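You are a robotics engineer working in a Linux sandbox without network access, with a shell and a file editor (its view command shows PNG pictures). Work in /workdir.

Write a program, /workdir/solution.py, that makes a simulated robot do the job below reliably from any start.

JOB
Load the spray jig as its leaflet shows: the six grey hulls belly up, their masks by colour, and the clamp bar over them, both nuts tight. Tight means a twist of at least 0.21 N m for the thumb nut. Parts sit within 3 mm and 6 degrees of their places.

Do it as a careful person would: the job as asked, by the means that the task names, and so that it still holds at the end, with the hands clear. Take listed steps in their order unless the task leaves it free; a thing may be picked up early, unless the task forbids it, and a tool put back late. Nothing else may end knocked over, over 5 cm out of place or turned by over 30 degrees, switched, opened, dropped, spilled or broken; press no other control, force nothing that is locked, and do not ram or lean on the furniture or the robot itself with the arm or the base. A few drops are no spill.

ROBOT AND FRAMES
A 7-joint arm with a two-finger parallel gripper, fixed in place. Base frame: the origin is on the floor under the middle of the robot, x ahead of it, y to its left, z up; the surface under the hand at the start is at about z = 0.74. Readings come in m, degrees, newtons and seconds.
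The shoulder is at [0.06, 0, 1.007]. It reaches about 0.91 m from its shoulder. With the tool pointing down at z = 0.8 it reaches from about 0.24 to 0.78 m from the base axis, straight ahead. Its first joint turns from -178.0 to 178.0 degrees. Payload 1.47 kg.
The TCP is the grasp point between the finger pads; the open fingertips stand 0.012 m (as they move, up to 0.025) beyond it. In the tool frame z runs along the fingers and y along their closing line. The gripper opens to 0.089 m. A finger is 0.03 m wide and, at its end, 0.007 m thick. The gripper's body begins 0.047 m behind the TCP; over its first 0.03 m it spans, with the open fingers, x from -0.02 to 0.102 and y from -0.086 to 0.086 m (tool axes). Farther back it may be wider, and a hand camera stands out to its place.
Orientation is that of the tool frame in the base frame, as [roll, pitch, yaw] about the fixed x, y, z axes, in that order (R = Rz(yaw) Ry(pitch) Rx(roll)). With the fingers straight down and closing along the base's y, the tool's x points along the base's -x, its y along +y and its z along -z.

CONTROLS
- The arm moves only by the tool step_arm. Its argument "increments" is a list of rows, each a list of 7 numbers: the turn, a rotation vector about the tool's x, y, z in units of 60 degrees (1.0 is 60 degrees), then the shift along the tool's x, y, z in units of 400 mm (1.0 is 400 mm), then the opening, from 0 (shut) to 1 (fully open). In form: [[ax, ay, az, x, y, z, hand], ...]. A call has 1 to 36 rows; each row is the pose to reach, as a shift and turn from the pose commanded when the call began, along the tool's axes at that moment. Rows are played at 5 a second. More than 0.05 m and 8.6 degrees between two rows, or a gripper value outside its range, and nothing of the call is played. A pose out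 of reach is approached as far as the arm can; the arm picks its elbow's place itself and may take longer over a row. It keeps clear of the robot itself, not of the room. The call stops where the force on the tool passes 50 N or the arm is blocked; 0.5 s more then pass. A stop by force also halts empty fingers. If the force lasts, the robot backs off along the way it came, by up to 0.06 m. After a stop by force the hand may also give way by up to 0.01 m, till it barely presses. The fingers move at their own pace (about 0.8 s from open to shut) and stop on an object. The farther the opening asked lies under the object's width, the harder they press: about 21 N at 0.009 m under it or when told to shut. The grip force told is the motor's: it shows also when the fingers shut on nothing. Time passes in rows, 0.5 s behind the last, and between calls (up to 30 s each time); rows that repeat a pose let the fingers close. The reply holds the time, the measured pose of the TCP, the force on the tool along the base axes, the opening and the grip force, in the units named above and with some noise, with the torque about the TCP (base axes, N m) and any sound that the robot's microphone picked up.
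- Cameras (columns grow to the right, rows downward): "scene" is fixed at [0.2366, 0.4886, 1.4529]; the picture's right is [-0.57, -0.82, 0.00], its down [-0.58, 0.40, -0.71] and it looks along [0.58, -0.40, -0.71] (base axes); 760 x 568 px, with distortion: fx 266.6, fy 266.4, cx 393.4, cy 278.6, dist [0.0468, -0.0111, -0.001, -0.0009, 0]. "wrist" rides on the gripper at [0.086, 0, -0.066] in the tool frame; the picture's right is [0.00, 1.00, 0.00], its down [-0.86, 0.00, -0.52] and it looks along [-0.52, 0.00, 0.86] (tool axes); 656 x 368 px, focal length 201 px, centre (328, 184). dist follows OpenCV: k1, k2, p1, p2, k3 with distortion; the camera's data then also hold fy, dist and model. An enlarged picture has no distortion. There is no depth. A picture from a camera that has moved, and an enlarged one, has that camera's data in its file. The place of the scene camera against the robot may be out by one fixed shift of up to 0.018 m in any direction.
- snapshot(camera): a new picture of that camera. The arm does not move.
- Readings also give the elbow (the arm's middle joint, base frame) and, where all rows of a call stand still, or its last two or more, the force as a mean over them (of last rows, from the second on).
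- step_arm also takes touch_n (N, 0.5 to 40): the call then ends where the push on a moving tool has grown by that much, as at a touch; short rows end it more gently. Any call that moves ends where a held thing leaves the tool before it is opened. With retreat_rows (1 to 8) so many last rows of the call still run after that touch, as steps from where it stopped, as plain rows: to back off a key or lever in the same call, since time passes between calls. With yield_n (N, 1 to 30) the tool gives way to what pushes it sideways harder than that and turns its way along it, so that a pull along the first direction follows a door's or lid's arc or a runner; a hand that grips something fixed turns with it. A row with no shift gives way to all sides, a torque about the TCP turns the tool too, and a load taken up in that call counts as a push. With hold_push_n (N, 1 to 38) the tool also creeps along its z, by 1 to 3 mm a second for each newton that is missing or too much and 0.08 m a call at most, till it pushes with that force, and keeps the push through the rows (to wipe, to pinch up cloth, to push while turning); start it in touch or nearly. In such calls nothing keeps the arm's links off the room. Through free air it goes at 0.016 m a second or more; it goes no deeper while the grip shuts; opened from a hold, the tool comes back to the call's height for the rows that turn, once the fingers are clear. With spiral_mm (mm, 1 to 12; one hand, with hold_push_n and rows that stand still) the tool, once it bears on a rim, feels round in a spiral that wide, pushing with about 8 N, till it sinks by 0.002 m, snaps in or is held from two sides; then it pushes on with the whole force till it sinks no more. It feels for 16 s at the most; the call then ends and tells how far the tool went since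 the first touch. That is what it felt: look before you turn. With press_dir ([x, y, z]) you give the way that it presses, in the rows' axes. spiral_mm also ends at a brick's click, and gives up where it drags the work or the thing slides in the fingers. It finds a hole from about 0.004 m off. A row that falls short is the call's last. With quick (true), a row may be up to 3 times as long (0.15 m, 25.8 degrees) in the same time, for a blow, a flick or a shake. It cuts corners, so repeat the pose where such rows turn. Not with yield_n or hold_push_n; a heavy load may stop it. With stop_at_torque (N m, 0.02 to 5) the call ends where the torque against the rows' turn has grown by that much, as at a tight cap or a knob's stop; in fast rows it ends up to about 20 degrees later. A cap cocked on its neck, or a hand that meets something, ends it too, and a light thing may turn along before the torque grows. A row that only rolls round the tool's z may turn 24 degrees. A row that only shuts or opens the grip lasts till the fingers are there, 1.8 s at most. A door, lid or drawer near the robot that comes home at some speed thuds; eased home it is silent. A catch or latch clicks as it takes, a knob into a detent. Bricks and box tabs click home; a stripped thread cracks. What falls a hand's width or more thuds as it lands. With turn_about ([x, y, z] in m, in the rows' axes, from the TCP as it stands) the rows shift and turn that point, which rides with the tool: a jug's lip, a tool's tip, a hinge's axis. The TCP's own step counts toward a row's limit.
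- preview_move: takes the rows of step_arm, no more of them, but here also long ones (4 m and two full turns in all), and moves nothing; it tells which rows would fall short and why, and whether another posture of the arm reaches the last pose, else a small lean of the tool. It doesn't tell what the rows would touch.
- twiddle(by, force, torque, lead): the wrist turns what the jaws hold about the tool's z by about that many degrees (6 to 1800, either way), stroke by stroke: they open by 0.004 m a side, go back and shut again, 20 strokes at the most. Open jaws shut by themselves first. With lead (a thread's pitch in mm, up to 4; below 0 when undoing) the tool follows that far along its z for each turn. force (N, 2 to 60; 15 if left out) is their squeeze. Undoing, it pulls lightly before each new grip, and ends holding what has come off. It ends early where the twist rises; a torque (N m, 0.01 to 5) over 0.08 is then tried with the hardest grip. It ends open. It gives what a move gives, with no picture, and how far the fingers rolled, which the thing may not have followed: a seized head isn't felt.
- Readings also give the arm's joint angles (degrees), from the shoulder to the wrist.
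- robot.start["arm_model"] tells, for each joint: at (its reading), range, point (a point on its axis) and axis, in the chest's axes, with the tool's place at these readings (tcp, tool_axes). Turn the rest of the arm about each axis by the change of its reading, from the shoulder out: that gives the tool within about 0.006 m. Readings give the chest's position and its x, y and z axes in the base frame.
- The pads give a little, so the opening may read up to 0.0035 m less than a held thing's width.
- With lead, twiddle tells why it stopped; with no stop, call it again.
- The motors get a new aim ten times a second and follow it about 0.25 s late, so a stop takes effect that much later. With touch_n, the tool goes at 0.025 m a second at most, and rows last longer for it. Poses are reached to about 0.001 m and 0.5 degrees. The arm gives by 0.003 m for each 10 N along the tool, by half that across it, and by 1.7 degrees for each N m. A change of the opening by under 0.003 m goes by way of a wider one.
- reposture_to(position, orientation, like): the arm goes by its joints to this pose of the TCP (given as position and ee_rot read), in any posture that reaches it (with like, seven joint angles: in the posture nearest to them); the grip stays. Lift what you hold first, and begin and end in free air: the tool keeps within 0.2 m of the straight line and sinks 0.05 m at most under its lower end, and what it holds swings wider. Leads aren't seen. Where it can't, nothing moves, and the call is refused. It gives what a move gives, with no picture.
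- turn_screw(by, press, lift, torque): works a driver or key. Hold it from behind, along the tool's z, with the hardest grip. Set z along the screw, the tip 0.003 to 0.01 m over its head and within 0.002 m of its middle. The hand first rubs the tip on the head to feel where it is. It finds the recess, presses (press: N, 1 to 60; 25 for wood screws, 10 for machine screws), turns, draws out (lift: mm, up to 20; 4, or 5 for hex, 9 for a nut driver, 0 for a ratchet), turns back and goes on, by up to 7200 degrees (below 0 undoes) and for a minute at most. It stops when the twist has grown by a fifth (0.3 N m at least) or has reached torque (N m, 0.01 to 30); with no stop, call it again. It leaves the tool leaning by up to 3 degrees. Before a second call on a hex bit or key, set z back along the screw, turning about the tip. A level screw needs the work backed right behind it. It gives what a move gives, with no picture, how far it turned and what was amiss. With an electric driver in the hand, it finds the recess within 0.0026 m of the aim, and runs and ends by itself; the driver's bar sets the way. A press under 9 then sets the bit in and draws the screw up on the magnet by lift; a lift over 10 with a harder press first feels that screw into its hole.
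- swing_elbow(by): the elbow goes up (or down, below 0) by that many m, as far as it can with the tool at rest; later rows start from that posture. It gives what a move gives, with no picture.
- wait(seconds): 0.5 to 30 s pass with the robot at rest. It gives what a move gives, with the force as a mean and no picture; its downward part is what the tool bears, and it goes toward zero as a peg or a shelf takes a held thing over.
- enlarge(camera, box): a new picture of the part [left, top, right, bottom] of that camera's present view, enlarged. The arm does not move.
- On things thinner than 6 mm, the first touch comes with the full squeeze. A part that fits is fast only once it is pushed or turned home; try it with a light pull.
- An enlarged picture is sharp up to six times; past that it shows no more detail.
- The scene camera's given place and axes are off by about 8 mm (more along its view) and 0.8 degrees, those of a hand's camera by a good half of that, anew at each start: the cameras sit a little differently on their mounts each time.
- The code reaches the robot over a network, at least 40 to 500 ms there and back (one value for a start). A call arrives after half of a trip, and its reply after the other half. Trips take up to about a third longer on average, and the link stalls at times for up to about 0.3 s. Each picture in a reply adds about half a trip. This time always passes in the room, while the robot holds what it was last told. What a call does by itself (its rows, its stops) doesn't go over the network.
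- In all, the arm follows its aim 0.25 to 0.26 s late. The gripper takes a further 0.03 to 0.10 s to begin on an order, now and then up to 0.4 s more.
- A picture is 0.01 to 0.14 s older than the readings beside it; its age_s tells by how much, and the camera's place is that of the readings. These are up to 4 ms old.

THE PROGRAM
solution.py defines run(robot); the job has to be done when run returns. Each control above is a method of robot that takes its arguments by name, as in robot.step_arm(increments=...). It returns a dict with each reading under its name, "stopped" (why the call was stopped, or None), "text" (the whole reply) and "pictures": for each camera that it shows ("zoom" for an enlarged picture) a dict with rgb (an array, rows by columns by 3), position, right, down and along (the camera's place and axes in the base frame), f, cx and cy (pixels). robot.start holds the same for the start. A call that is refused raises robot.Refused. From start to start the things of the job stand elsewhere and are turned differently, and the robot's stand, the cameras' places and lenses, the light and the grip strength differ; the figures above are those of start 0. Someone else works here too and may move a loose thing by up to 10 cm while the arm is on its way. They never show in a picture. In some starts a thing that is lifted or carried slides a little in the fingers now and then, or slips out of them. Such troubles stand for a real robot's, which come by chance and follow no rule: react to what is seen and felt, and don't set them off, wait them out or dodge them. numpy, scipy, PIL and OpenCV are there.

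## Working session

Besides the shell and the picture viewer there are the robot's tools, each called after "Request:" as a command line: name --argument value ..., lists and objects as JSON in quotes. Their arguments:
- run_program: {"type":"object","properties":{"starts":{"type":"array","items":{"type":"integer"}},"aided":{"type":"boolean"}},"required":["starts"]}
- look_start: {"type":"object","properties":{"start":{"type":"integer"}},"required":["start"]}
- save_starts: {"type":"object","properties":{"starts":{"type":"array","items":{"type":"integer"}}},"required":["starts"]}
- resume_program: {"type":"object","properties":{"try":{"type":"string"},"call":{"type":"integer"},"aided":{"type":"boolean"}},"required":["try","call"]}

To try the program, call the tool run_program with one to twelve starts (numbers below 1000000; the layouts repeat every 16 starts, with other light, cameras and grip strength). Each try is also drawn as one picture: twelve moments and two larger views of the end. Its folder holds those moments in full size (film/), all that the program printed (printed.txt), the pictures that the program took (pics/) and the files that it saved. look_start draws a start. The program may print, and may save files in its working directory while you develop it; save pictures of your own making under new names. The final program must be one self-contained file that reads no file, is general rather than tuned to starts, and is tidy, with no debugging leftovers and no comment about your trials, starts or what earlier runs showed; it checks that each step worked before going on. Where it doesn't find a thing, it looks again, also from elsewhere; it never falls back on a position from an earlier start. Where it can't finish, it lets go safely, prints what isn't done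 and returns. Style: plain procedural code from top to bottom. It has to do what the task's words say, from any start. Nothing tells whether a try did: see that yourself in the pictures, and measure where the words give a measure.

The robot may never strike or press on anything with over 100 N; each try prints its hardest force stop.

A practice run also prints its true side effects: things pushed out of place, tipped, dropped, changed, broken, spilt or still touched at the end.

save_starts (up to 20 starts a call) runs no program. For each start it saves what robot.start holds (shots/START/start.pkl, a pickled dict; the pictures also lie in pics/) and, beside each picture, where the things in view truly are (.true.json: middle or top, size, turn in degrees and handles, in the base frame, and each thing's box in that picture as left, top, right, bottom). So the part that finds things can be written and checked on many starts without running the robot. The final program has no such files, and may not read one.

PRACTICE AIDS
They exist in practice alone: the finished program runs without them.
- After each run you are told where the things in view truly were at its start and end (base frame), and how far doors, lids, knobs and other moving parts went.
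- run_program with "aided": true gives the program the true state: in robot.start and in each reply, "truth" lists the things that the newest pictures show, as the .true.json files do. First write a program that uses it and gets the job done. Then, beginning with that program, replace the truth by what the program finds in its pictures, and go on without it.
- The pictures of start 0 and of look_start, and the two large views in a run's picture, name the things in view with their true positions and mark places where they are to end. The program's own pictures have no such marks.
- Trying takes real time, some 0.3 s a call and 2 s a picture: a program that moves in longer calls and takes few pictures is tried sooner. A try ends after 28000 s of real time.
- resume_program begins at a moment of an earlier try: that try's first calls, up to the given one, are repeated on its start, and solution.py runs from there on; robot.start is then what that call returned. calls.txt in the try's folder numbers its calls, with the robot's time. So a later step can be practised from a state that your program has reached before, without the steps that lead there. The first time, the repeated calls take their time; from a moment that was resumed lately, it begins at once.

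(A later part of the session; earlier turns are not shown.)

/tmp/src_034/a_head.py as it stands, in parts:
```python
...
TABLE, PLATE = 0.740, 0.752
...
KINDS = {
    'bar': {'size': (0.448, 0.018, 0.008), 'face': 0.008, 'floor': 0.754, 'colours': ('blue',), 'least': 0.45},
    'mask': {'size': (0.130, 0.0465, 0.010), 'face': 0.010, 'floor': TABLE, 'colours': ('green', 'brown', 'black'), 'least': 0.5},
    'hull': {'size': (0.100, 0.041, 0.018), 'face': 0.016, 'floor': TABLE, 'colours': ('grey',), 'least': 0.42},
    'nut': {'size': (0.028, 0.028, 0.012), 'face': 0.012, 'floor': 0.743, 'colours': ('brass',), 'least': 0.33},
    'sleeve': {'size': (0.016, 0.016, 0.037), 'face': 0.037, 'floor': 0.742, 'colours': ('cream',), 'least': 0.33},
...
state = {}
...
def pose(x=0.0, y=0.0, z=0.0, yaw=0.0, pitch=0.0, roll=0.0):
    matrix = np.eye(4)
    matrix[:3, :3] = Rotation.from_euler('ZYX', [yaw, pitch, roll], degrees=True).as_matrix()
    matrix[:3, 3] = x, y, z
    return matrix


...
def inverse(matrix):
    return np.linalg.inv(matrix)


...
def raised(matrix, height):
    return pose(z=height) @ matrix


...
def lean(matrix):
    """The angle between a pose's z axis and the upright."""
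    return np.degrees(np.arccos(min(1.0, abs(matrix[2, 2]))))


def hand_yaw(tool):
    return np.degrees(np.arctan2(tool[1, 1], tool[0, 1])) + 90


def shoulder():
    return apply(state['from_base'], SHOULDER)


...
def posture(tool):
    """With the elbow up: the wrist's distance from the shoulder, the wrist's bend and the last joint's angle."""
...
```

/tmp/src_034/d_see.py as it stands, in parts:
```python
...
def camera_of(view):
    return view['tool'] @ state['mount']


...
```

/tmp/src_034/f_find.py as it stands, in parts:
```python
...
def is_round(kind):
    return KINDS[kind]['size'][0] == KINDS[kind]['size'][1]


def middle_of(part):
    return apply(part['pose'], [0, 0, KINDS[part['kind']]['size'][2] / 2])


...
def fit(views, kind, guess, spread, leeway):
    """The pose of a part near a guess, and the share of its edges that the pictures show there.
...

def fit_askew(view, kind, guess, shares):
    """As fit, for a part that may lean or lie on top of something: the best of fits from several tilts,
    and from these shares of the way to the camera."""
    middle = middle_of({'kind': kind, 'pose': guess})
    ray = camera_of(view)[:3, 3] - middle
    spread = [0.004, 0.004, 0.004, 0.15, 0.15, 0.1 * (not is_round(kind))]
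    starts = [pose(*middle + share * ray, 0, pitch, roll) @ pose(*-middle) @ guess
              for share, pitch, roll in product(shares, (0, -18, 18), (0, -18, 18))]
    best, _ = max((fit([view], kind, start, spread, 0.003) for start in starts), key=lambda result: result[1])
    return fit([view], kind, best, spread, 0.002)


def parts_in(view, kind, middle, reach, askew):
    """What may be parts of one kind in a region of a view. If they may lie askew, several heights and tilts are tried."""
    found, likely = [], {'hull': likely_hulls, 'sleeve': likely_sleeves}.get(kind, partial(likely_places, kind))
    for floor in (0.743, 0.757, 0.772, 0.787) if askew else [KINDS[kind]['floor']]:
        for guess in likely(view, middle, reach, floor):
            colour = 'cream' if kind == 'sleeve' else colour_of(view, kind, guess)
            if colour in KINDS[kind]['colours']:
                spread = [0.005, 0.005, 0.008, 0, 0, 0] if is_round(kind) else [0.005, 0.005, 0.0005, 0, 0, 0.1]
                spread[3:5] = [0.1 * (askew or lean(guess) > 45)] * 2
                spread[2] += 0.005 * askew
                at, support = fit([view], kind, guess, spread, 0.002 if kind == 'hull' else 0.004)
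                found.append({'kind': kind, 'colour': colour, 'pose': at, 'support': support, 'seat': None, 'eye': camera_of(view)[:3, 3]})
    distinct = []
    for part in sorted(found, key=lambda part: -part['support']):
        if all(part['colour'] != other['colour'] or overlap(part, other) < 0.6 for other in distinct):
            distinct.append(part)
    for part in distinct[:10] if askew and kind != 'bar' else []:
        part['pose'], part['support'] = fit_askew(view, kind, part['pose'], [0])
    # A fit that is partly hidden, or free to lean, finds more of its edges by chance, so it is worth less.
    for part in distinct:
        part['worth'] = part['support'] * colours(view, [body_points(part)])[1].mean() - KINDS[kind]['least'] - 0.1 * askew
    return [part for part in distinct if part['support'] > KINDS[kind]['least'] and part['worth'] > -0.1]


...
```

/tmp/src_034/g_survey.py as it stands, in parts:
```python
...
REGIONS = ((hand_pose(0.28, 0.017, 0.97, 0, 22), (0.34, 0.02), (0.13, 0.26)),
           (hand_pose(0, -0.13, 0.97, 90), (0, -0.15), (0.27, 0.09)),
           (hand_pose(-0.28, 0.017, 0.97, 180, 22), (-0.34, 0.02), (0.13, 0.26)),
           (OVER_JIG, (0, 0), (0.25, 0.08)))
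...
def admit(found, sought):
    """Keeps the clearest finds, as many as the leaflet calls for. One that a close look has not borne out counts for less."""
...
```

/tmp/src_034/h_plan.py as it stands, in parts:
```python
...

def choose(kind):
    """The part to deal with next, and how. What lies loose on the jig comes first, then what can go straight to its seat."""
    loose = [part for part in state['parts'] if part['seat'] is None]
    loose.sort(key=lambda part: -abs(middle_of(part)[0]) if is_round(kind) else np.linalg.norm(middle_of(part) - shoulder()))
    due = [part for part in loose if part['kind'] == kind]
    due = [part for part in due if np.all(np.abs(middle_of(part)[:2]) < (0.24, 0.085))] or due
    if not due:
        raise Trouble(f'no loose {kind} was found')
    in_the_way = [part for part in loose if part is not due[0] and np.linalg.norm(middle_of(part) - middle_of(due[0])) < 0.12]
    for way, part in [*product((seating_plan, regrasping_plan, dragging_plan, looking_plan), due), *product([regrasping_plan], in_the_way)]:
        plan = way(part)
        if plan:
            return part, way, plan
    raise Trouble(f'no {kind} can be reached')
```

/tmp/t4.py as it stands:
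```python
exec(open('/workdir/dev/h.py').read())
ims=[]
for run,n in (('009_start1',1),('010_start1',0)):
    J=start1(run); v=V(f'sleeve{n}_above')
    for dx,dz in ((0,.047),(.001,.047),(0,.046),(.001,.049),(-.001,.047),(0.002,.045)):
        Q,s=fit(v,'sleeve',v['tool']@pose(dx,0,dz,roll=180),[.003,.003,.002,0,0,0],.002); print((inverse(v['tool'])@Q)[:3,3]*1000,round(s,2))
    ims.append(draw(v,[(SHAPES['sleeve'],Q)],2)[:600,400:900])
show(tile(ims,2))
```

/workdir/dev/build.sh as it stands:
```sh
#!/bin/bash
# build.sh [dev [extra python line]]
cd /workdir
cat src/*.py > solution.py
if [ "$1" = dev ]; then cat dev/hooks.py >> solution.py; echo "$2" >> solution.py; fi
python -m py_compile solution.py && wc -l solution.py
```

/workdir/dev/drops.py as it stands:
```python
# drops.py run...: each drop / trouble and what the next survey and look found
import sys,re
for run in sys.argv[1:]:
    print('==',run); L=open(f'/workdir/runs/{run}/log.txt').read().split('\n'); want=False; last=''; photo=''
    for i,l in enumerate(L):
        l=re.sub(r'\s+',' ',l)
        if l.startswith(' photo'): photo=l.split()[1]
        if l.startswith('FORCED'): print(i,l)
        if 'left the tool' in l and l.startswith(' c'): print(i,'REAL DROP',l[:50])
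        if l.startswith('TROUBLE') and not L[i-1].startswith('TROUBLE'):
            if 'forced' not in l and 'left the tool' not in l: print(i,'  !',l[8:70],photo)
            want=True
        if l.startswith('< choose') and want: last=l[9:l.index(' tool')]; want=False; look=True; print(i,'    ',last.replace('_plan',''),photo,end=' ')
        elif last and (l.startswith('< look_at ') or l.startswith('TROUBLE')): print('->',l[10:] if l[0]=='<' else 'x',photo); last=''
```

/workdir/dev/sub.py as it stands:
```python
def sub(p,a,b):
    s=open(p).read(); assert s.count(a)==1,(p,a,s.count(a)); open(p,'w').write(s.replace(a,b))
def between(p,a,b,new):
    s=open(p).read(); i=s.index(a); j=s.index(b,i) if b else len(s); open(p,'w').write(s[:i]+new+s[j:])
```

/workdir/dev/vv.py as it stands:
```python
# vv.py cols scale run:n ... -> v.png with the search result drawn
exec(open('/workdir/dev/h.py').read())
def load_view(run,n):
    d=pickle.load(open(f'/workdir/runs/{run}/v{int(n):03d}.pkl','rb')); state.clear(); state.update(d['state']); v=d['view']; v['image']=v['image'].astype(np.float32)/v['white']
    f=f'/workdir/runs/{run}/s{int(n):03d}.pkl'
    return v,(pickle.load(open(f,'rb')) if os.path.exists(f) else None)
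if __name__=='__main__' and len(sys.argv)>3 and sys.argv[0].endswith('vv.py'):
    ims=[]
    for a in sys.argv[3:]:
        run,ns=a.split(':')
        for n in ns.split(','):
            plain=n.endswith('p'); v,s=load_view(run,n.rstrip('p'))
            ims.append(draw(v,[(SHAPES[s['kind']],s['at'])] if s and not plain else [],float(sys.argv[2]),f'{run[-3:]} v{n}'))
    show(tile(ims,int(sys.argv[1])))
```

```bash
cd /workdir; cat > /tmp/e.py <<'E'
exec(open('/workdir/dev/sub.py').read())
between('src/f_find.py','def fit_askew','def parts_in','''def tipped(kind, at):
    """The poses that a long part takes when it is tipped about an edge of its top face, or slid a little."""
    length, width, _ = KINDS[kind]['size']
    turns = [(pose(0, side * width / 2), pose(roll=angle)) for side in (-1, 1) for angle in (-40, -20, 20, 40)]
    turns += [(pose(side * length / 2), turn) for side in (-1, 1) for turn in (pose(pitch=-15), pose(pitch=15), pose(side * 0.005))]
    hinges = [(raised(edge, KINDS[kind]['face']), turn) for edge, turn in turns]
    return [at @ hinge @ turn @ inverse(hinge) for hinge, turn in hinges]


def fit_askew(view, kind, guess, shares):
    """As fit, for a part that may lean or lie on top of something: the best of fits from several tilts, and from
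    these shares of the way to the camera. A long part is then tipped further for as long as that helps."""
    def best_of(starts, leeway):
        fits = [fit([view], kind, start, spread, leeway) for start in starts]
        at, _ = max(fits, key=lambda result: result[1] * (is_round(kind) or may_rest(result[0])))
        return fit([view], kind, at, spread, 0.002)

    def may_rest(at):
        return lean(at) < 55 and at[2, 3] > TABLE - 0.004 and at[:3, 2] @ ray > 0.25 * np.linalg.norm(ray)

    middle = middle_of({'kind': kind, 'pose': guess})
    ray = camera_of(view)[:3, 3] - middle
    spread = [0.004, 0.004, 0.004, 0.15, 0.15, 0.1 * (not is_round(kind))]
    at, support = best_of([pose(*middle + share * ray, 0, pitch, roll) @ pose(*-middle) @ guess
                           for share, pitch, roll in product(shares, (0, -18, 18), (0, -18, 18))], 0.003)
    for _ in range(0 if is_round(kind) else 4):
        further, better = best_of(tipped(kind, at), 0.009)
        if better < support + 0.01 or not may_rest(further):
            break
        at, support = further, better
    return at, support


''')
sub('src/h_plan.py','''    """The part to deal with next, and how. What lies loose on the jig comes first, then what can go straight to its seat."""
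    loose = [part for part in state['parts'] if part['seat'] is None]
    loose.sort(key=lambda part: -abs(middle_of(part)[0]) if is_round(kind) else np.linalg.norm(middle_of(part) - shoulder()))
    due = [part for part in loose if part['kind'] == kind]
    due = [part for part in due if np.all(np.abs(middle_of(part)[:2]) < (0.24, 0.085))] or due
''','''    """The part to deal with next, and how. What lies on the jig or on other parts comes first, then what can go straight
    to its seat. The rows of hulls and masks are cleared outwards from the jig's line, so that none is carried over another."""
    loose = [part for part in state['parts'] if part['seat'] is None]
    loose.sort(key=lambda part: -abs(middle_of(part)[0]) if is_round(kind) else abs(middle_of(part)[1]))
    due = [part for part in loose if part['kind'] == kind]
    due = [part for part in due if lies_on_top(part)] or due
''')
sub('src/h_plan.py','''def choose(kind):''','''def lies_on_top(part):
    x, y, z = middle_of(part)
    return (abs(x) < 0.24 and abs(y) < 0.085) or (not is_round(part['kind']) and z > TABLE + KINDS[part['kind']]['size'][2] / 2 + 0.004)


def choose(kind):''')
E
python /tmp/e.py; cat > dev/t33.py <<'E'
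exec(open('/workdir/dev/vv.py').read())
run='034_start308'
for n in (42,49,56,63,70,77):
    v,_=load_view(run,n); t=time.time()
    f=parts_in(v,'mask',*REGIONS[0][1:],False)+parts_in(v,'mask',*REGIONS[0][1:],True)
    keep=[p for p in state['parts'] if p['kind']!='mask' and not p['seat']]
    admit(f,'mask')
    print(n,'%.1fs'%(time.time()-t),[(p['colour'],round(float(p['worth']),2),np.round(p['pose'][:3,3]*1000).astype(int).tolist(),round(lean(p['pose']))) for p in state['parts'] if p['kind']=='mask' and not p['seat']])
    state['parts']+=keep; state['setbacks']=[]
    p,w,pl=choose('mask'); print('    ',w.__name__,p['colour'],p['pose'][:3,3]*1000,'tool',pl['tool'][:3,3]*1000,'lean',lean(pl['tool']),'hy',hand_yaw(pl['tool']),posture(pl['tool']))
for n in (46,53,60,67):
    v,s=load_view(run,n); t=time.time()
    a,sup=fit_askew(v,'mask',s['at'],(0,-0.07,0.07))
    print(n,'%.1fs'%(time.time()-t),round(sup,2),a[:3,3]*1000,lean(a))
E
python dev/t33.py; cat dev/t4.py
```

```text
42 8.6s [('black', 0.37, [350, 58, 740], 0), ('green', 0.33, [338, 218, 740], 0), ('brown', 0.25, [363, 143, 740], 0), ('black', 0.23, [335, 5, 755], 38), ('green', 0.04, [340, -7, 740], 0)]
     seating_plan black [334.74   5.07 755.4 ] tool [335.62  25.98 790.42] lean 8.114105157916672 hy 87.65204072708832 (np.float64(0.6054676300545135), np.float64(68.7442594871541), np.float64(-25.643246156086832))
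49 9.0s [('black', 0.42, [350, 58, 740], 0), ('green', 0.32, [338, 217, 740], 0), ('brown', 0.25, [363, 142, 740], 0), ('black', 0.08, [334, 5, 754], 38), ('green', -0.1, [367, 185, 790], 7)]
     seating_plan black [334.43   4.9  754.2 ] tool [335.3   25.83 789.21] lean 8.158840360412993 hy 87.65201463477077 (np.float64(0.6052609014660197), np.float64(68.62333435065868), np.float64(-25.592945823043834))
56 8.3s [('black', 0.34, [350, 57, 740], 0), ('green', 0.33, [338, 217, 740], 0), ('brown', 0.28, [363, 143, 740], 0), ('green', 0.08, [340, -8, 740], 0), ('black', -0.05, [335, 5, 753], 37)]
     seating_plan black [334.64   4.81 753.02] tool [335.75  25.3  788.21] lean 6.914094963153999 hy 87.59901620495435 (np.float64(0.600726454083801), np.float64(66.52341996437897), np.float64(-26.213212799266444))
63 8.6s [('black', 0.4, [350, 58, 740], 0), ('green', 0.32, [338, 217, 740], 0), ('brown', 0.28, [363, 142, 740], 0), ('black', 0.07, [340, -8, 740], 0), ('green', -0.04, [338, -5, 753], 19)]
     seating_plan green [338.42  -4.63 753.11] tool [331.77 -10.5  793.61] lean 11.068135884490536 hy 90.35198849536556 (np.float64(0.4977328029554911), np.float64(32.98980739182775), np.float64(-26.142306474608677))
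70 8.8s [('black', 0.4, [350, 58, 740], 0), ('green', 0.33, [338, 218, 740], 0), ('brown', 0.24, [363, 143, 740], 0), ('green', 0.16, [340, -8, 740], 0), ('black', -0.05, [330, 8, 754], 37)]
     seating_plan black [329.51   8.36 753.61] tool [329.67  29.01 788.75] lean 7.274213557400659 hy 89.38068906087307 (np.float64(0.6010526854053648), np.float64(66.70931155237113), np.float64(-26.783855944259294))
77 8.3s [('black', 0.32, [350, 58, 740], 0), ('green', 0.32, [338, 217, 740], 0), ('brown', 0.29, [363, 143, 740], 0), ('green', 0.15, [340, -8, 740], 0), ('black', -0.05, [329, 10, 752], 37)]
     seating_plan black [329.06  10.2  752.18] tool [329.86  30.67 787.38] lean 6.795286085457231 hy 88.26194035590181 (np.float64(0.6016334881534761), np.float64(66.47220068564481), np.float64(-26.15209123117176))
46 0.4s 0.8 [334.18   4.96 753.59] 35.88709772158315
53 0.5s 0.78 [334.47   4.88 753.99] 36.88649570713399
60 0.4s 0.78 [334.36   5.01 753.94] 36.19437436130817
67 0.3s 0.52 [340.34  -7.84 740.8 ] 0.8719595854557489
exec(open('/workdir/dev/h.py').read())
out=pickle.load(open('/workdir/dev/surveys.pkl','rb'))
masks=['green','brown','black','brown','green','black']
for r,(kept,b,fb) in out.items():
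    if len(sys.argv)>1 and r[-3:] not in sys.argv[1:]: continue
    state.update(from_base=fb,jig=np.eye(4),board=b,parts=[],held=None,setbacks=[])
    state['seats']=[{'kind': kind, 'colour': masks[number] if kind == 'mask' else KINDS[kind]['colours'][0],'pose': pose(place, 0, step['seat'], step['yaw'])} for kind, step in STEPS.items() for number, place in enumerate(step['places'])]
    for p in kept:
        if p['kind']=='fallen sleeve':
            if p['pose'][1,3]>-.1: continue
            p.update(kind='sleeve',pose=p['pose']@FALLEN)
        elif is_round(p['kind']) and p['kind']!='washer': p['pose'][2,3]=.746 if abs(p['pose'][0,3])<.21 and p['pose'][1,3]>b[1,3]-.05 else .74
        elif p['kind']=='washer': p['pose'][2,3]=.753
        state['parts'].append(p)
    row=[]; t0=time.time(); worst=0
    try:
      for kind in STEPS:
        for _ in range(14):
            if not free_seats(kind): break
            t1=time.time(); part,way,plan=choose(kind); worst=max(worst,time.time()-t1); T=plan['tool']; tag=part['kind'][0]
            if way is dragging_plan: part['pose']=pose(*plan['pull'])@part['pose']; row.append('%sDRAG%d(%d)'%(tag,lean(T),np.linalg.norm(plan['pull'])*1000)); continue
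            if way is looking_plan: part['measured']=True; row.append(tag+'LOOK'); continue
            grip=inverse(T)@plan['pose']
            seat=seat_for(part); c,g=best_goal(part['kind'],poses_in(seat) if way is seating_plan else free_spots(part),grip,plan['width'],solids(part))
            part['pose']=g; U=g@inverse(grip)
            if way is seating_plan: part['seat']=seat
            row.append('%s%s%s%s:%d>%d'%(tag,'' if way is seating_plan else 'ASIDE','~%d'%lean(T) if lean(T)>2 else '','!' if plan['opening']-plan['width']<.01 else '',posture(T)[2],posture(U)[2]))
    except Trouble as e: row.append(str(e))
    print(r[-3:],'%.0fs/%.1f'%(time.time()-t0,worst),*row,flush=True)
```

```bash
cd /workdir; python dev/vv.py 2 1.0 034_start308:49p,56p,63p,70p
```

```text
(no output)
```

View /workdir/v.png

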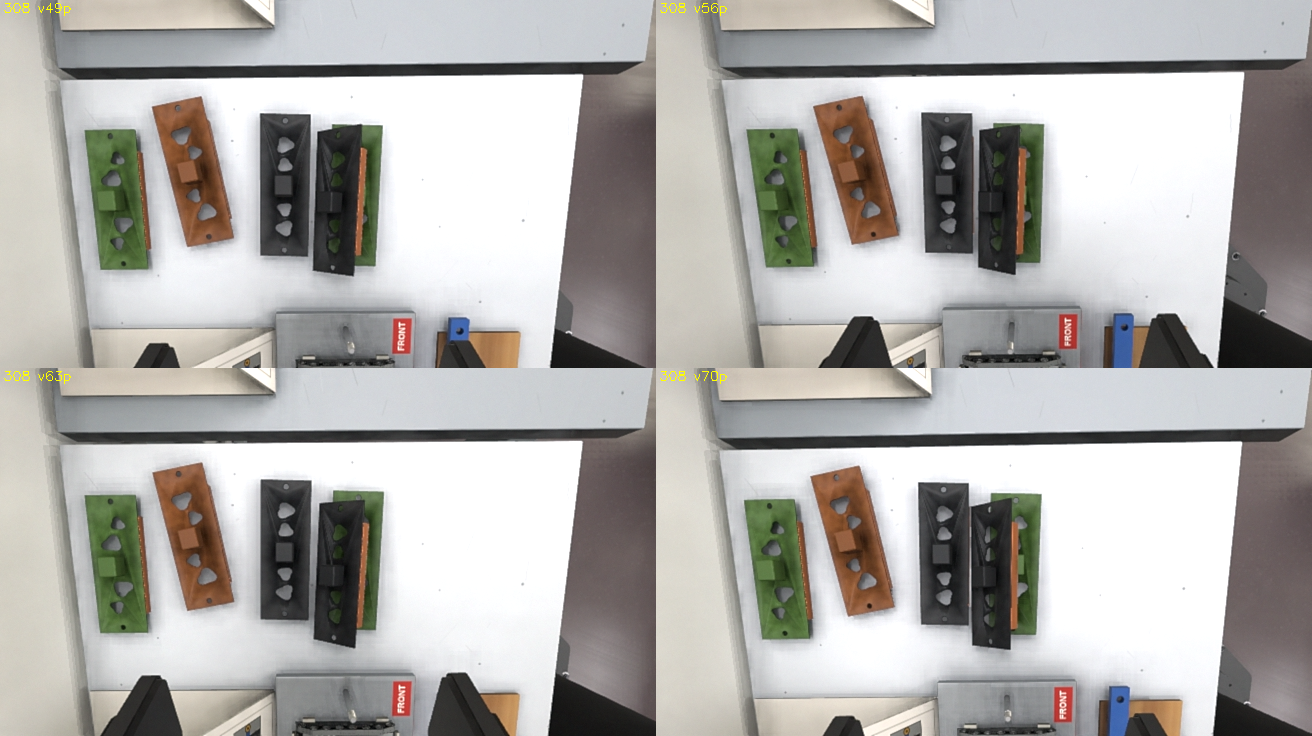

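```bash
cd /workdir; python dev/t4.py 2>&1 | sed -E 's/ s[~:].*//' ; dev/build.sh dev "DEV['stages']=('hull','mask'); DEV['drop']={'hull':.3,'mask':.55}"
```

```text
100 10s/2.5 h:121>-16 h:115>-9 h:127>-3 h~4:146>3 hDRAG20(192) h:128>10 hDRAG40(268) h:146>17 m:59>17 m:60>3 m:50>-16 m~20:-52>-107 m:54>-3 m~35:-49>124
101 10s/1.7 h:130>-12 h:100>-5 h:138>2 h:138>9 hASIDE~10:-61>103 h:-90>17 hDRAG30(206) h:125>23 m:60>23 m:62>9 m:47>-12 m:61>17 m:49>2 m~15:144>63
102 23s/2.9 h:126>-25 h:129>-18 h:130>-9 h:-5>-1 hASIDE:-81>90 h:-90>7 hDRAG9(98) h:119>16 m:48>16 m:51>-1 m:45>-25 m:53>7 m:28>-9 m~5:55>-21
103 11s/1.7 h:122>-21 h:107>-15 h:-65>-8 h:-82>-1 hASIDE~25:93>0 h:0>5 hDRAG30(215) h~5:146>10 m:51>11 m:59>-1 m:50>-21 m~20:-48>-112 m:39>-8 mDRAG45(271) m:42>-15
106 17s/1.9 h:111>-12 h:125>-5 h:122>2 h:-30>9 hASIDE~10:-63>103 h:-90>17 hDRAG30(277) h:121>23 m:60>23 m:63>9 m:56>-12 m:69>17 m:48>2 mASIDE~25:142>0 m:0>84
107 18s/2.9 h:126>-34 h:123>-27 h:133>-18 h:118>-9 h~5:-2>0 hDRAG9(109) h:122>10 m:41>10 m:31>-9 m:56>-89 m:-38>55 m:16>-18 m~10:143>48
108 14s/1.9 h:118>-12 h:132>-5 h:21>2 h:35>9 hASIDE~4:-67>-97 h:90>17 hDRAG30(269) h:141>23 m:60>23 m:62>9 m:51>-12 m:68>17 m:48>2 m~20:147>57
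109 22s/2.8 h:125>-28 h:119>-20 h:143>-11 h:123>-1 hASIDE:-6>-90 h:90>8 hDRAG9(91) h:-36>18 m:30>18 m:54>-1 m:21>-28 m:52>8 m:26>-11 m:142>68
110 9s/1.9 h:110>-28 h:104>-21 h:117>-15 h:110>-7 h:129>0 hDRAG9(150) h:102>7 m:50>7 m:50>-7 m:49>-28 m~15:-43>112 m:28>-15 m~40:-71>128
111 14s/3.2 h:119>-31 h:121>-24 h:126>-16 h:122>-7 hASIDE:-60>-90 h:89>0 hDRAG9(86) h:112>9 m:43>9 m:44>-7 m:35>-31 m:52>0 m:30>-16 m~20:117>43
1547 solution.py
```

Request:
run_program --starts '[308,304,309,315,305,310]'

```text
start 308: the program ran to its end; ended at 1065 s after 340 calls; force stops 0; side effects: none; picture: runs/035_start308/film.png
truly, at the start (base frame, m): spray jig middle [0.433, 0.377, 0.775], turned -45.0 degrees; primed hull middle [0.07, 0.529, 0.749], turned -62.0 degrees; primed hull middle [0.139, 0.573, 0.749], turned -46.0 degrees; primed hull middle [0.191, 0.608, 0.749], turned -44.0 degrees; primed hull middle [0.232, 0.658, 0.749], turned -40.0 degrees; primed hull middle [0.259, 0.737, 0.749], turned -46.0 degrees; primed hull middle [0.317, 0.787, 0.749], turned -64.0 degrees; spray mask middle [0.668, 0.131, 0.754], turned -47.0 degrees; spray mask middle [0.531, 0.047, 0.754], turned -49.0 degrees; spray mask middle [0.612, 0.085, 0.754], turned -42.0 degrees; spray mask middle [0.791, 0.221, 0.754], turned -35.0 degrees; spray mask middle [0.826, 0.292, 0.754], turned -45.0 degrees; spray mask middle [0.722, 0.17, 0.754], turned -47.0 degrees; clamp bar middle [0.356, 0.299, 0.758], turned -45.0 degrees; spacer sleeve middle [0.284, 0.592, 0.758], turned 35.0 degrees; thick washer middle [0.3, 0.279, 0.755], turned 135.0 degrees
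truly, at the end (base frame, m): spray jig middle [0.433, 0.377, 0.775], turned -45.0 degrees; primed hull middle [0.41, 0.398, 0.761], turned 45.0 degrees; primed hull middle [0.456, 0.355, 0.761], turned 45.0 degrees; primed hull middle [0.547, 0.264, 0.761], turned 45.0 degrees; primed hull middle [0.502, 0.309, 0.761], turned 45.0 degrees; primed hull middle [0.366, 0.445, 0.761], turned 45.0 degrees; primed hull middle [0.265, 0.564, 0.761], turned 28.0 degrees; spray mask middle [0.668, 0.131, 0.754], turned -47.0 degrees; spray mask middle [0.531, 0.047, 0.754], turned -49.0 degrees; spray mask middle [0.612, 0.085, 0.754], turned -42.0 degrees; spray mask middle [0.791, 0.221, 0.754], turned -35.0 degrees; spray mask middle [0.826, 0.292, 0.754], turned -45.0 degrees; spray mask middle [0.722, 0.17, 0.754], turned -47.0 degrees; clamp bar middle [0.356, 0.299, 0.758], turned -45.0 degrees; spacer sleeve middle [0.278, 0.601, 0.758], turned 37.0 degrees; thick washer middle [0.3, 0.279, 0.755], turned 135.0 degrees
Setback: a move was cut short: forced drop of hull.
Setback: a move was cut short: forced drop of hull.
Setback: a move was cut short: forced drop of hull.
Setback: a move was cut short: forced drop of hull.
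Setback: a move was cut short: forced drop of hull.
Setback: a move was cut short: forced drop of hull.
Setback: no hull can be reached.
Setback: something is in the way of the hand.
Setback: no hull can be reached.
Setback: something is in the way of the hand.
Not done: 1 x hull not in place, 6 x mask not in place, 2 x sleeve not in place, 1 x bar not in place, 2 x washer not in place, 2 x nut not in place.

start 304: the program ran to its end; ended at 1457 s after 547 calls; force stops 0; side effects: none; picture: runs/035_start304/film.png
truly, at the start (base frame, m): spray jig middle [0.423, 0.01, 0.775], turned -90.0 degrees; primed hull middle [0.257, 0.346, 0.749], turned -100.0 degrees; primed hull middle [0.335, 0.372, 0.749], turned -77.0 degrees; primed hull middle [0.416, 0.393, 0.749], turned -94.0 degrees; primed hull middle [0.495, 0.38, 0.749], turned -92.0 degrees; primed hull middle [0.555, 0.345, 0.749], turned -91.0 degrees; primed hull middle [0.632, 0.369, 0.749], turned 113.0 degrees; spray mask middle [0.42, -0.334, 0.754], turned -92.0 degrees; spray mask middle [0.269, -0.306, 0.754], turned -101.0 degrees; spray mask middle [0.344, -0.325, 0.754], turned -91.0 degrees; spray mask middle [0.55, -0.355, 0.754], turned -89.0 degrees; spray mask middle [0.635, -0.321, 0.754], turned -85.0 degrees; spray mask middle [0.485, -0.33, 0.754], turned -90.0 degrees; clamp bar middle [0.313, 0.01, 0.758], turned -90.0 degrees; spacer sleeve middle [0.355, 0.274, 0.758], turned 92.0 degrees; thick washer middle [0.259, 0.035, 0.755], turned 90.0 degrees
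truly, at the end (base frame, m): spray jig middle [0.423, 0.01, 0.775], turned -90.0 degrees; primed hull middle [0.422, 0.17, 0.761], turned 0.0 degrees; primed hull middle [0.423, -0.022, 0.761], turned 0.0 degrees; primed hull middle [0.423, -0.149, 0.761], turned 0.0 degrees; primed hull middle [0.422, -0.086, 0.761], turned 0.0 degrees; primed hull middle [0.423, 0.042, 0.761], turned 0.0 degrees; primed hull middle [0.422, 0.107, 0.761], turned 0.0 degrees; spray mask middle [0.423, 0.17, 0.775], turned 0.0 degrees; spray mask middle [0.423, -0.021, 0.775], turned 0.0 degrees; spray mask middle [0.423, -0.149, 0.775], turned 0.0 degrees; spray mask middle [0.423, 0.106, 0.775], turned 0.0 degrees; spray mask middle [0.423, -0.086, 0.775], turned 0.0 degrees; spray mask middle [0.422, 0.042, 0.775], turned 0.0 degrees; clamp bar middle [0.313, 0.01, 0.758], turned -90.0 degrees; spacer sleeve middle [0.355, 0.274, 0.758], turned 92.0 degrees; thick washer middle [0.259, 0.035, 0.755], turned 90.0 degrees
Setback: a move was cut short: forced drop of hull.
Setback: a move was cut short: forced drop of hull.
Setback: a move was cut short: forced drop of hull.
Setback: no hull can be reached.
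Setback: a move was cut short: forced drop of mask.
Setback: a move was cut short: forced drop of mask.
Setback: a move was cut short: forced drop of mask.
Setback: a move was cut short: forced drop of mask.
Setback: a move was cut short: forced drop of mask.
Setback: a move was cut short: forced drop of mask.
Setback: a move was cut short: forced drop of mask.
Setback: a move was cut short: forced drop of mask.
The jig is loaded and both nuts are tight.

start 309: the program ran to its end; ended at 1106 s after 459 calls; force stops 0; side effects: none; picture: runs/035_start309/film.png
truly, at the start (base frame, m): spray jig middle [0.363, 0.377, 0.775], turned -45.0 degrees; primed hull middle [0.002, 0.505, 0.749], turned -42.0 degrees; primed hull middle [0.026, 0.568, 0.749], turned -45.0 degrees; primed hull middle [0.098, 0.581, 0.749], turned -44.0 degrees; primed hull middle [0.179, 0.635, 0.749], turned -21.0 degrees; primed hull middle [0.22, 0.71, 0.749], turned -48.0 degrees; primed hull middle [0.282, 0.75, 0.749], turned -44.0 degrees; spray mask middle [0.598, 0.131, 0.754], turned -47.0 degrees; spray mask middle [0.452, 0.048, 0.754], turned -43.0 degrees; spray mask middle [0.582, 0.011, 0.754], turned -46.0 degrees; spray mask middle [0.687, 0.237, 0.754], turned -41.0 degrees; spray mask middle [0.75, 0.295, 0.754], turned -39.0 degrees; spray mask middle [0.647, 0.18, 0.754], turned -45.0 degrees; clamp bar middle [0.265, 0.309, 0.758], turned -46.0 degrees; spacer sleeve middle [0.059, 0.666, 0.758], turned -43.0 degrees; thick washer middle [0.209, 0.289, 0.755], turned 134.0 degrees
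truly, at the end (base frame, m): spray jig middle [0.363, 0.377, 0.775], turned -45.0 degrees; primed hull middle [0.34, 0.4, 0.761], turned 45.0 degrees; primed hull middle [0.386, 0.354, 0.761], turned 45.0 degrees; primed hull middle [0.475, 0.263, 0.761], turned 45.0 degrees; primed hull middle [0.43, 0.309, 0.761], turned 45.0 degrees; primed hull middle [0.294, 0.445, 0.761], turned 45.0 degrees; primed hull middle [0.249, 0.49, 0.761], turned 45.0 degrees; spray mask middle [0.249, 0.49, 0.775], turned 45.0 degrees; spray mask middle [0.357, 0.384, 0.78], turned 45.0 degrees; spray mask middle [0.535, 0.144, 0.755], turned 15.0 degrees; spray mask middle [0.295, 0.444, 0.775], turned 45.0 degrees; spray mask middle [0.75, 0.295, 0.754], turned -39.0 degrees; spray mask middle [0.34, 0.4, 0.775], turned 45.0 degrees; clamp bar middle [0.265, 0.309, 0.758], turned -46.0 degrees; spacer sleeve middle [0.059, 0.666, 0.758], turned -43.0 degrees; thick washer middle [0.209, 0.289, 0.755], turned 134.0 degrees
Setback: a move was cut short: forced drop of hull.
Setback: a move was cut short: forced drop of hull.
Setback: a move was cut short: forced drop of mask.
Setback: the fingers did not close on the mask as planned.
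Setback: a move was cut short: forced drop of mask.
Setback: the fingers did not close on the mask as planned.
Setback: the fingers did not close on the mask as planned.
Setback: no mask can be reached.
Setback: the fingers did not close on the mask as planned.
Setback: a mask is not where it was thought to be.
Setback: the fingers did not close on the mask as planned.
Not done: 3 x mask not in place, 2 x sleeve not in place, 1 x bar not in place, 2 x washer not in place, 2 x nut not in place.

start 315: the program ran to its end; ended at 576 s after 186 calls; force stops 1, the hardest at 50 N; side effects: none; picture: runs/035_start315/film.png
truly, at the start (base frame, m): spray jig middle [0.423, -0.09, 0.775], turned -90.0 degrees; primed hull middle [0.252, 0.272, 0.749], turned 58.0 degrees; primed hull middle [0.332, 0.259, 0.749], turned -90.0 degrees; primed hull middle [0.402, 0.289, 0.749], turned -87.0 degrees; primed hull middle [0.468, 0.257, 0.749], turned -92.0 degrees; primed hull middle [0.56, 0.229, 0.749], turned -93.0 degrees; primed hull middle [0.64, 0.217, 0.749], turned -94.0 degrees; spray mask middle [0.417, -0.413, 0.754], turned -90.0 degrees; spray mask middle [0.271, -0.461, 0.754], turned -82.0 degrees; spray mask middle [0.345, -0.43, 0.754], turned -88.0 degrees; spray mask middle [0.528, -0.358, 0.754], turned 176.0 degrees; spray mask middle [0.625, -0.47, 0.754], turned -98.0 degrees; spray mask middle [0.546, -0.469, 0.754], turned 84.0 degrees; clamp bar middle [0.319, -0.117, 0.758], turned -90.0 degrees; spacer sleeve middle [0.428, 0.178, 0.758], turned 149.0 degrees; thick washer middle [0.265, -0.092, 0.755], turned 90.0 degrees
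truly, at the end (base frame, m): spray jig middle [0.423, -0.09, 0.775], turned -90.0 degrees; primed hull middle [0.252, 0.272, 0.749], turned 58.0 degrees; primed hull middle [0.332, 0.259, 0.749], turned -90.0 degrees; primed hull middle [0.4, 0.193, 0.761], turned -77.0 degrees; primed hull middle [0.427, 0.131, 0.799], turned -82.0 degrees; primed hull middle [0.51, 0.188, 0.749], turned -92.0 degrees; primed hull middle [0.64, 0.217, 0.749], turned -94.0 degrees; spray mask middle [0.417, -0.413, 0.754], turned -90.0 degrees; spray mask middle [0.271, -0.461, 0.754], turned -82.0 degrees; spray mask middle [0.345, -0.43, 0.754], turned -88.0 degrees; spray mask middle [0.528, -0.358, 0.754], turned 176.0 degrees; spray mask middle [0.625, -0.47, 0.754], turned -98.0 degrees; spray mask middle [0.546, -0.469, 0.754], turned 84.0 degrees; clamp bar middle [0.319, -0.117, 0.758], turned -90.0 degrees; spacer sleeve middle [0.433, 0.18, 0.758], turned 149.0 degrees; thick washer middle [0.265, -0.092, 0.755], turned 90.0 degrees
Setback: a move was cut short: forced drop of hull.
Setback: a move was cut short: stopped in row 16: the force on the tool passed its limit at 50 N (the readings are from after the stop); the commanded pose is now the measured one.
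Setback: something is in the way of the hand.
Setback: a move was cut short: forced drop of hull.
Setback: a move was cut short: forced drop of hull.
Setback: a hull is not where it was thought to be.
Setback: a hull is not where it was thought to be.
Not done: 6 x hull not in place, 6 x mask not in place, 2 x sleeve not in place, 1 x bar not in place, 2 x washer not in place, 2 x nut not in place.

start 305: the program ran to its end; ended at 983 s after 356 calls; force stops 0; side effects: none; picture: runs/035_start305/film.png
truly, at the start (base frame, m): spray jig middle [0.473, 0.01, 0.775], turned -90.0 degrees; primed hull middle [0.31, 0.326, 0.749], turned -99.0 degrees; primed hull middle [0.387, 0.341, 0.749], turned -105.0 degrees; primed hull middle [0.466, 0.328, 0.749], turned -91.0 degrees; primed hull middle [0.535, 0.329, 0.749], turned -79.0 degrees; primed hull middle [0.607, 0.361, 0.749], turned -84.0 degrees; primed hull middle [0.685, 0.346, 0.749], turned 92.0 degrees; spray mask middle [0.46, -0.325, 0.754], turned 91.0 degrees; spray mask middle [0.299, -0.28, 0.754], turned -91.0 degrees; spray mask middle [0.369, -0.327, 0.754], turned -85.0 degrees; spray mask middle [0.602, -0.304, 0.754], turned -94.0 degrees; spray mask middle [0.674, -0.337, 0.754], turned -90.0 degrees; spray mask middle [0.524, -0.334, 0.754], turned -89.0 degrees; clamp bar middle [0.367, 0.009, 0.758], turned -89.0 degrees; spacer sleeve middle [0.266, -0.025, 0.758], turned -41.0 degrees; thick washer middle [0.313, 0.033, 0.755], turned 91.0 degrees
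truly, at the end (base frame, m): spray jig middle [0.473, 0.01, 0.775], turned -90.0 degrees; primed hull middle [0.473, 0.042, 0.761], turned 0.0 degrees; primed hull middle [0.474, -0.021, 0.761], turned 0.0 degrees; primed hull middle [0.474, -0.15, 0.761], turned 0.0 degrees; primed hull middle [0.474, -0.085, 0.761], turned 0.0 degrees; primed hull middle [0.474, 0.171, 0.761], turned 0.0 degrees; primed hull middle [0.473, 0.106, 0.761], turned 0.0 degrees; spray mask middle [0.473, 0.17, 0.775], turned -180.0 degrees; spray mask middle [0.299, -0.28, 0.754], turned -91.0 degrees; spray mask middle [0.458, -0.207, 0.789], turned -29.0 degrees; spray mask middle [0.548, -0.302, 0.754], turned -98.0 degrees; spray mask middle [0.674, -0.337, 0.754], turned -90.0 degrees; spray mask middle [0.473, 0.042, 0.775], turned 0.0 degrees; clamp bar middle [0.367, 0.009, 0.758], turned -89.0 degrees; spacer sleeve middle [0.266, -0.025, 0.758], turned -41.0 degrees; thick washer middle [0.313, 0.033, 0.755], turned 91.0 degrees
Setback: a move was cut short: forced drop of hull.
Setback: a move was cut short: forced drop of mask.
Setback: a move was cut short: forced drop of mask.
Setback: a move was cut short: forced drop of mask.
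Setback: a mask is not where it was thought to be.
Setback: something is in the way of the hand.
Setback: a move was cut short: forced drop of mask.
Setback: a mask is not where it was thought to be.
Not done: 4 x mask not in place, 2 x sleeve not in place, 1 x bar not in place, 2 x washer not in place, 2 x nut not in place.

start 310: the program ran to its end; ended at 1482 s after 629 calls; force stops 0; side effects: none; picture: runs/035_start310/film.png
truly, at the start (base frame, m): spray jig middle [0.473, -0.04, 0.775], turned -90.0 degrees; primed hull middle [0.303, 0.325, 0.749], turned 58.0 degrees; primed hull middle [0.392, 0.312, 0.749], turned -88.0 degrees; primed hull middle [0.46, 0.296, 0.749], turned -91.0 degrees; primed hull middle [0.532, 0.339, 0.749], turned -94.0 degrees; primed hull middle [0.603, 0.242, 0.749], turned -75.0 degrees; primed hull middle [0.691, 0.302, 0.749], turned -91.0 degrees; spray mask middle [0.465, -0.38, 0.754], turned -92.0 degrees; spray mask middle [0.308, -0.373, 0.754], turned -85.0 degrees; spray mask middle [0.382, -0.359, 0.754], turned -93.0 degrees; spray mask middle [0.607, -0.393, 0.754], turned -89.0 degrees; spray mask middle [0.679, -0.361, 0.754], turned -83.0 degrees; spray mask middle [0.535, -0.38, 0.754], turned -90.0 degrees; clamp bar middle [0.363, -0.04, 0.758], turned -90.0 degrees; spacer sleeve middle [0.322, 0.216, 0.758], turned 130.0 degrees; thick washer middle [0.309, -0.015, 0.755], turned 90.0 degrees
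truly, at the end (base frame, m): spray jig middle [0.473, -0.04, 0.775], turned -90.0 degrees; primed hull middle [0.472, 0.12, 0.761], turned 0.0 degrees; primed hull middle [0.472, -0.072, 0.761], turned 0.0 degrees; primed hull middle [0.473, -0.199, 0.761], turned 0.0 degrees; primed hull middle [0.471, -0.135, 0.761], turned 0.0 degrees; primed hull middle [0.473, -0.008, 0.761], turned 0.0 degrees; primed hull middle [0.471, 0.056, 0.761], turned 0.0 degrees; spray mask middle [0.473, 0.121, 0.775], turned 0.0 degrees; spray mask middle [0.473, 0.056, 0.775], turned 0.0 degrees; spray mask middle [0.473, -0.2, 0.775], turned 0.0 degrees; spray mask middle [0.473, -0.071, 0.775], turned 0.0 degrees; spray mask middle [0.474, -0.136, 0.775], turned 0.0 degrees; spray mask middle [0.473, -0.008, 0.775], turned 0.0 degrees; clamp bar middle [0.363, -0.04, 0.758], turned -90.0 degrees; spacer sleeve middle [0.322, 0.216, 0.758], turned 130.0 degrees; thick washer middle [0.309, -0.015, 0.755], turned 90.0 degrees
Setback: a move was cut short: forced drop of hull.
Setback: a move was cut short: forced drop of hull.
Setback: a move was cut short: forced drop of hull.
Setback: a move was cut short: forced drop of hull.
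Setback: a move was cut short: forced drop of mask.
Setback: a move was cut short: forced drop of mask.
Setback: a move was cut short: forced drop of mask.
Setback: a move was cut short: forced drop of mask.
Setback: a move was cut short: forced drop of mask.
Setback: a move was cut short: forced drop of mask.
Setback: no mask can be reached.
Setback: a move was cut short: forced drop of mask.
Setback: a move was cut short: forced drop of mask.
Setback: a move was cut short: forced drop of mask.
The jig is loaded and both nuts are tight.
```

```bash
cd /workdir; python dev/drops.py 035_start308 035_start309 035_start315 035_start305 | cut -c1-200
```

```text
== 035_start308
136 FORCED DROP hull row 7 at [-252.2 -0. 851.7]
184      seating hull grey [-273.3 -10.8 747.9] y24.1 l9.4 v025 -> hull [-272.6 -10.1 747. ] y23.9 l8.4 v026
198 FORCED DROP hull row 3 at [-275. -4.2 860.5]
246      seating hull grey [-275.1 -20.5 748.5] y31.1 l7.7 v032 -> hull [-273.8 -20.6 746.8] y30.9 l7.5 v033
287 FORCED DROP hull row 24 at [-32.3 0.4 799.6]
335      seating hull grey [-31.6 -1.6 756.2] y89.7 l2.6 v042 -> hull [-32. -0.5 753.5] y90.0 l1.5 v043
411 FORCED DROP hull row 8 at [-298.5 0. 852. ]
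459      seating hull grey [-305.6 0.9 740. ] y15.9 l0.0 v055 -> hull [-305.1 1.2 740. ] y15.9 l0.2 v056
473 FORCED DROP hull row 7 at [-232.6 0.8 851.7]
521      seating hull grey [-240.1 1.9 750.1] y62.3 l17.1 v062 -> hull [-240. 2.6 749.9] y62.3 l16.0 v063
535 FORCED DROP hull row 6 at [-206.7 -0. 860.9]
583      seating hull grey [-255.5 24.9 739.7] y73.0 l14.7 v069 -> hull [-260.9 25.5 752.3] y73.7 l51.2 v070
590   ! choose no hull can be reached v070
634      regrasping sleeve cream [-268. 48.3 739.4] y0.0 l0.0 v076 -> sleeve [-268.5 48.6 740. ] y-0.0 l0.1 v077
643   ! pick_up something is in the way of the hand v077
687      dragging hull grey [-241.5 8.5 740. ] y72.0 l0.0 v083 -> hull [-251.5 24.4 756.1] y81.6 l34.6 v084
694   ! choose no hull can be reached v084
738      dragging hull grey [-250. 20.6 740. ] y90.9 l0.0 v090 -> hull [-250.6 14.1 741. ] y89.5 l16.0 v091
754   ! pick_up something is in the way of the hand v092
== 035_start309
77 FORCED DROP hull row 2 at [-331.7 -43.4 853.1]
125      seating hull grey [-331.6 -42.3 740. ] y0.5 l0.0 v019 -> hull [-331.8 -42.7 740.1] y0.5 l0.2 v020
201 FORCED DROP hull row 0 at [-373.9 -98.4 810.1]
249      seating hull grey [-371.2 -96.2 740.1] y1.1 l0.0 v032 -> hull [-371.6 -96.9 740. ] y1.0 l0.1 v033
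490 FORCED DROP mask row 14 at [210.1 0. 860.5]
538      seating mask black [291.9 -42.5 744.6] y59.5 l37.7 v063 -> mask [289.7 -39.4 751.7] y60.3 l49.3 v064
550   ! pick_up the fingers did not close on the mask as planned v064
593      seating mask brown [328.6 129.9 740. ] y4.1 l0.0 v070 -> mask [328.9 130.3 740. ] y3.9 l0.2 v071
635 FORCED DROP mask row 19 at [ 32.1 -0. 840.8]
683      seating mask black [292.5 -41.2 752.2] y58.7 l39.6 v080 -> mask [289.7 -40.3 751.3] y60.0 l49.8 v081
694   ! pick_up the fingers did not close on the mask as planned v081
738      looking mask black [292.8 -42. 746.7] y60.0 l38.0 v087 -> mask [290.5 -41.3 749.6] y58.9 l38.5 v088
756   ! pick_up the fingers did not close on the mask as planned v089
800   ! choose no mask can be reached v095
844      seating mask brown [-216.4 8.3 780. ] y90.5 l1.7 v101 -> mask [-204.3 8.9 750.7] y89.9 l2.5 v102
862   ! pick_up the fingers did not close on the mask as planned v103
906      seating mask brown [294.9 -48.4 750.4] y59.6 l41.5 v109 911   ! look_at a mask is not where it was thought to be v110
-> x v110
955      seating mask brown [-215.2 4.9 778.9] y88.9 l3.6 v116 -> mask [-202.8 10.2 748.6] y89.9 l9.3 v117
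966   ! pick_up the fingers did not close on the mask as planned v117
== 035_start315
73 FORCED DROP hull row 7 at [-211.4 0. 851.1]
125      looking hull grey [-226. -23.2 740. ] y164.2 l0.0 v018 -> hull [-274.4 -26.6 749.4] y-161.5 l49.5 v025
186   ! pick_up something is in the way of the hand v026
230      seating hull grey [-346.6 45. 740. ] y-1.6 l0.0 v032 -> hull [-346.7 45.3 740.1] y-1.7 l0.1 v033
245 FORCED DROP hull row 8 at [-190.8 0. 851.1]
293      seating hull grey [-319. 137.3 740.1] y-2.8 l0.0 v039 -> hull [-317.9 137.5 740.5] y-2.7 l1.0 v040
311 FORCED DROP hull row 8 at [-288.4 0. 851.9]
359      seating hull grey [-241.9 -24.6 773. ] y172.9 l15.9 v046 364   ! look_at a hull is not where it was thought to be v047
-> x v047
408      regrasping hull grey [-231.2 28.3 794.8] y-83.2 l19.9 v053 413   ! look_at a hull is not where it was thought to be v054
-> x v054
== 035_start305
159 FORCED DROP hull row 16 at [-60.9 0. 852.2]
207      seating hull grey [-78. 0.6 761.2] y81.7 l0.7 v027 -> hull [-78.4 1.6 758.5] y81.9 l0.6 v028
411 FORCED DROP mask row 5 at [336.8 0. 861.1]
459      seating mask black [335.8 -92.8 740. ] y23.7 l0.0 v055 -> mask [335.4 -93.7 740. ] y23.6 l0.3 v056
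472 FORCED DROP mask row 7 at [296.2 0. 860.8]
520      seating mask black [309.6 -0.2 739.9] y31.4 l0.0 v062 -> mask [309.2 -0.4 740.4] y31.4 l0.5 v063
533 FORCED DROP mask row 8 at [196.9 -0.2 860.9]
581      seating mask black [215.8 -4.7 759. ] y61.7 l41.7 v069 586   ! look_at a mask is not where it was thought to be v070
-> x v070
634      seating mask black [211.2 -15. 755.5] y75.5 l20.6 v076 -> mask [206.6 -18.3 760.5] y85.6 l40.7 v077
643   ! pick_up something is in the way of the hand v077
686      seating mask brown [314. 129.4 740. ] y175.9 l0.0 v083 -> mask [314. 128.8 740.2] y175.6 l0.6 v084
700 FORCED DROP mask row 4 at [314.1 64.1 860.9]
748      seating mask black [219.1 -17.3 786.6] y72.4 l33.2 v090 753   ! look_at a mask is not where it was thought to be v091
-> x v091
```

```bash
cd /workdir; python dev/vv.py 3 0.66 035_start308:70,84,91 035_start309:64,81,102 035_start315:25,47,54 035_start305:70,77,91; grep -n -B6 -A3 "passed its limit" runs/035_start315/log.txt | cut -c1-220 | head -20
```

```text
121-  c58 t153 step 2 [  0.8 -59.8 979.8] hy90.2 l14.9 F[-0.2  0.2 -0.5] Tz-0.02 w88.7/0 q[-131   75  132  151  -53   82   27] m0.27,54,-23  
122-> take_stance t153
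123-  c59 t155 step 6 [  -0.9  -61.5 1080.3] hy89.8 l15.1 F[ 0.  -0.1  0.8] Tz-0.02 w88.7/0 q[-126   69  142  136  -43   92   27] m0.34,70,-20  
124-  c60 t162 repo 0 [ -13.2  -52.7 1079.4] hy166.1 l20.1 F[ 0.4  0.9 -0.4] Tz0.03 w88.7/0 q[ -14  -29  -11  127   15   86 -101] m0.40,87,-106 posit orien like 
125-> choose t162
126-< choose looking_plan hull grey [-226.   -23.2  740. ] y164.2 l0.0 tool [-227.3  -22.8  772. ] y164.2 l15.0 hy164 open 30
127:  c61 t169 step 16 [-226.3  -21.6  825.9] hy163.9 l15.1 F[-1.9  1.   1.2] Tz-0.01 w29.9/0 q[ -6   2  34 139 -16  50 -35] m0.34,50,-36  stopped in row 16: the force on the tool passed its limit at 50 N (the readings a
128-> let_go t169
129-  c62 t170 step 1 [-226.4  -21.9  825.7] hy163.9 l15.1 F[-1.3  0.8 -0.6] Tz-0.02 w33.6/0 q[ -6   2  34 139 -16  50 -35] m0.34,50,-36  
130-  c63 t171 step 3 [-226.8  -21.4  873.1] hy163.9 l15.0 F[ 0.2 -0.5  0.7] Tz-0.01 w33.6/0 q[ -6  -5  33 137 -10  58 -41] m0.36,58,-38  
```

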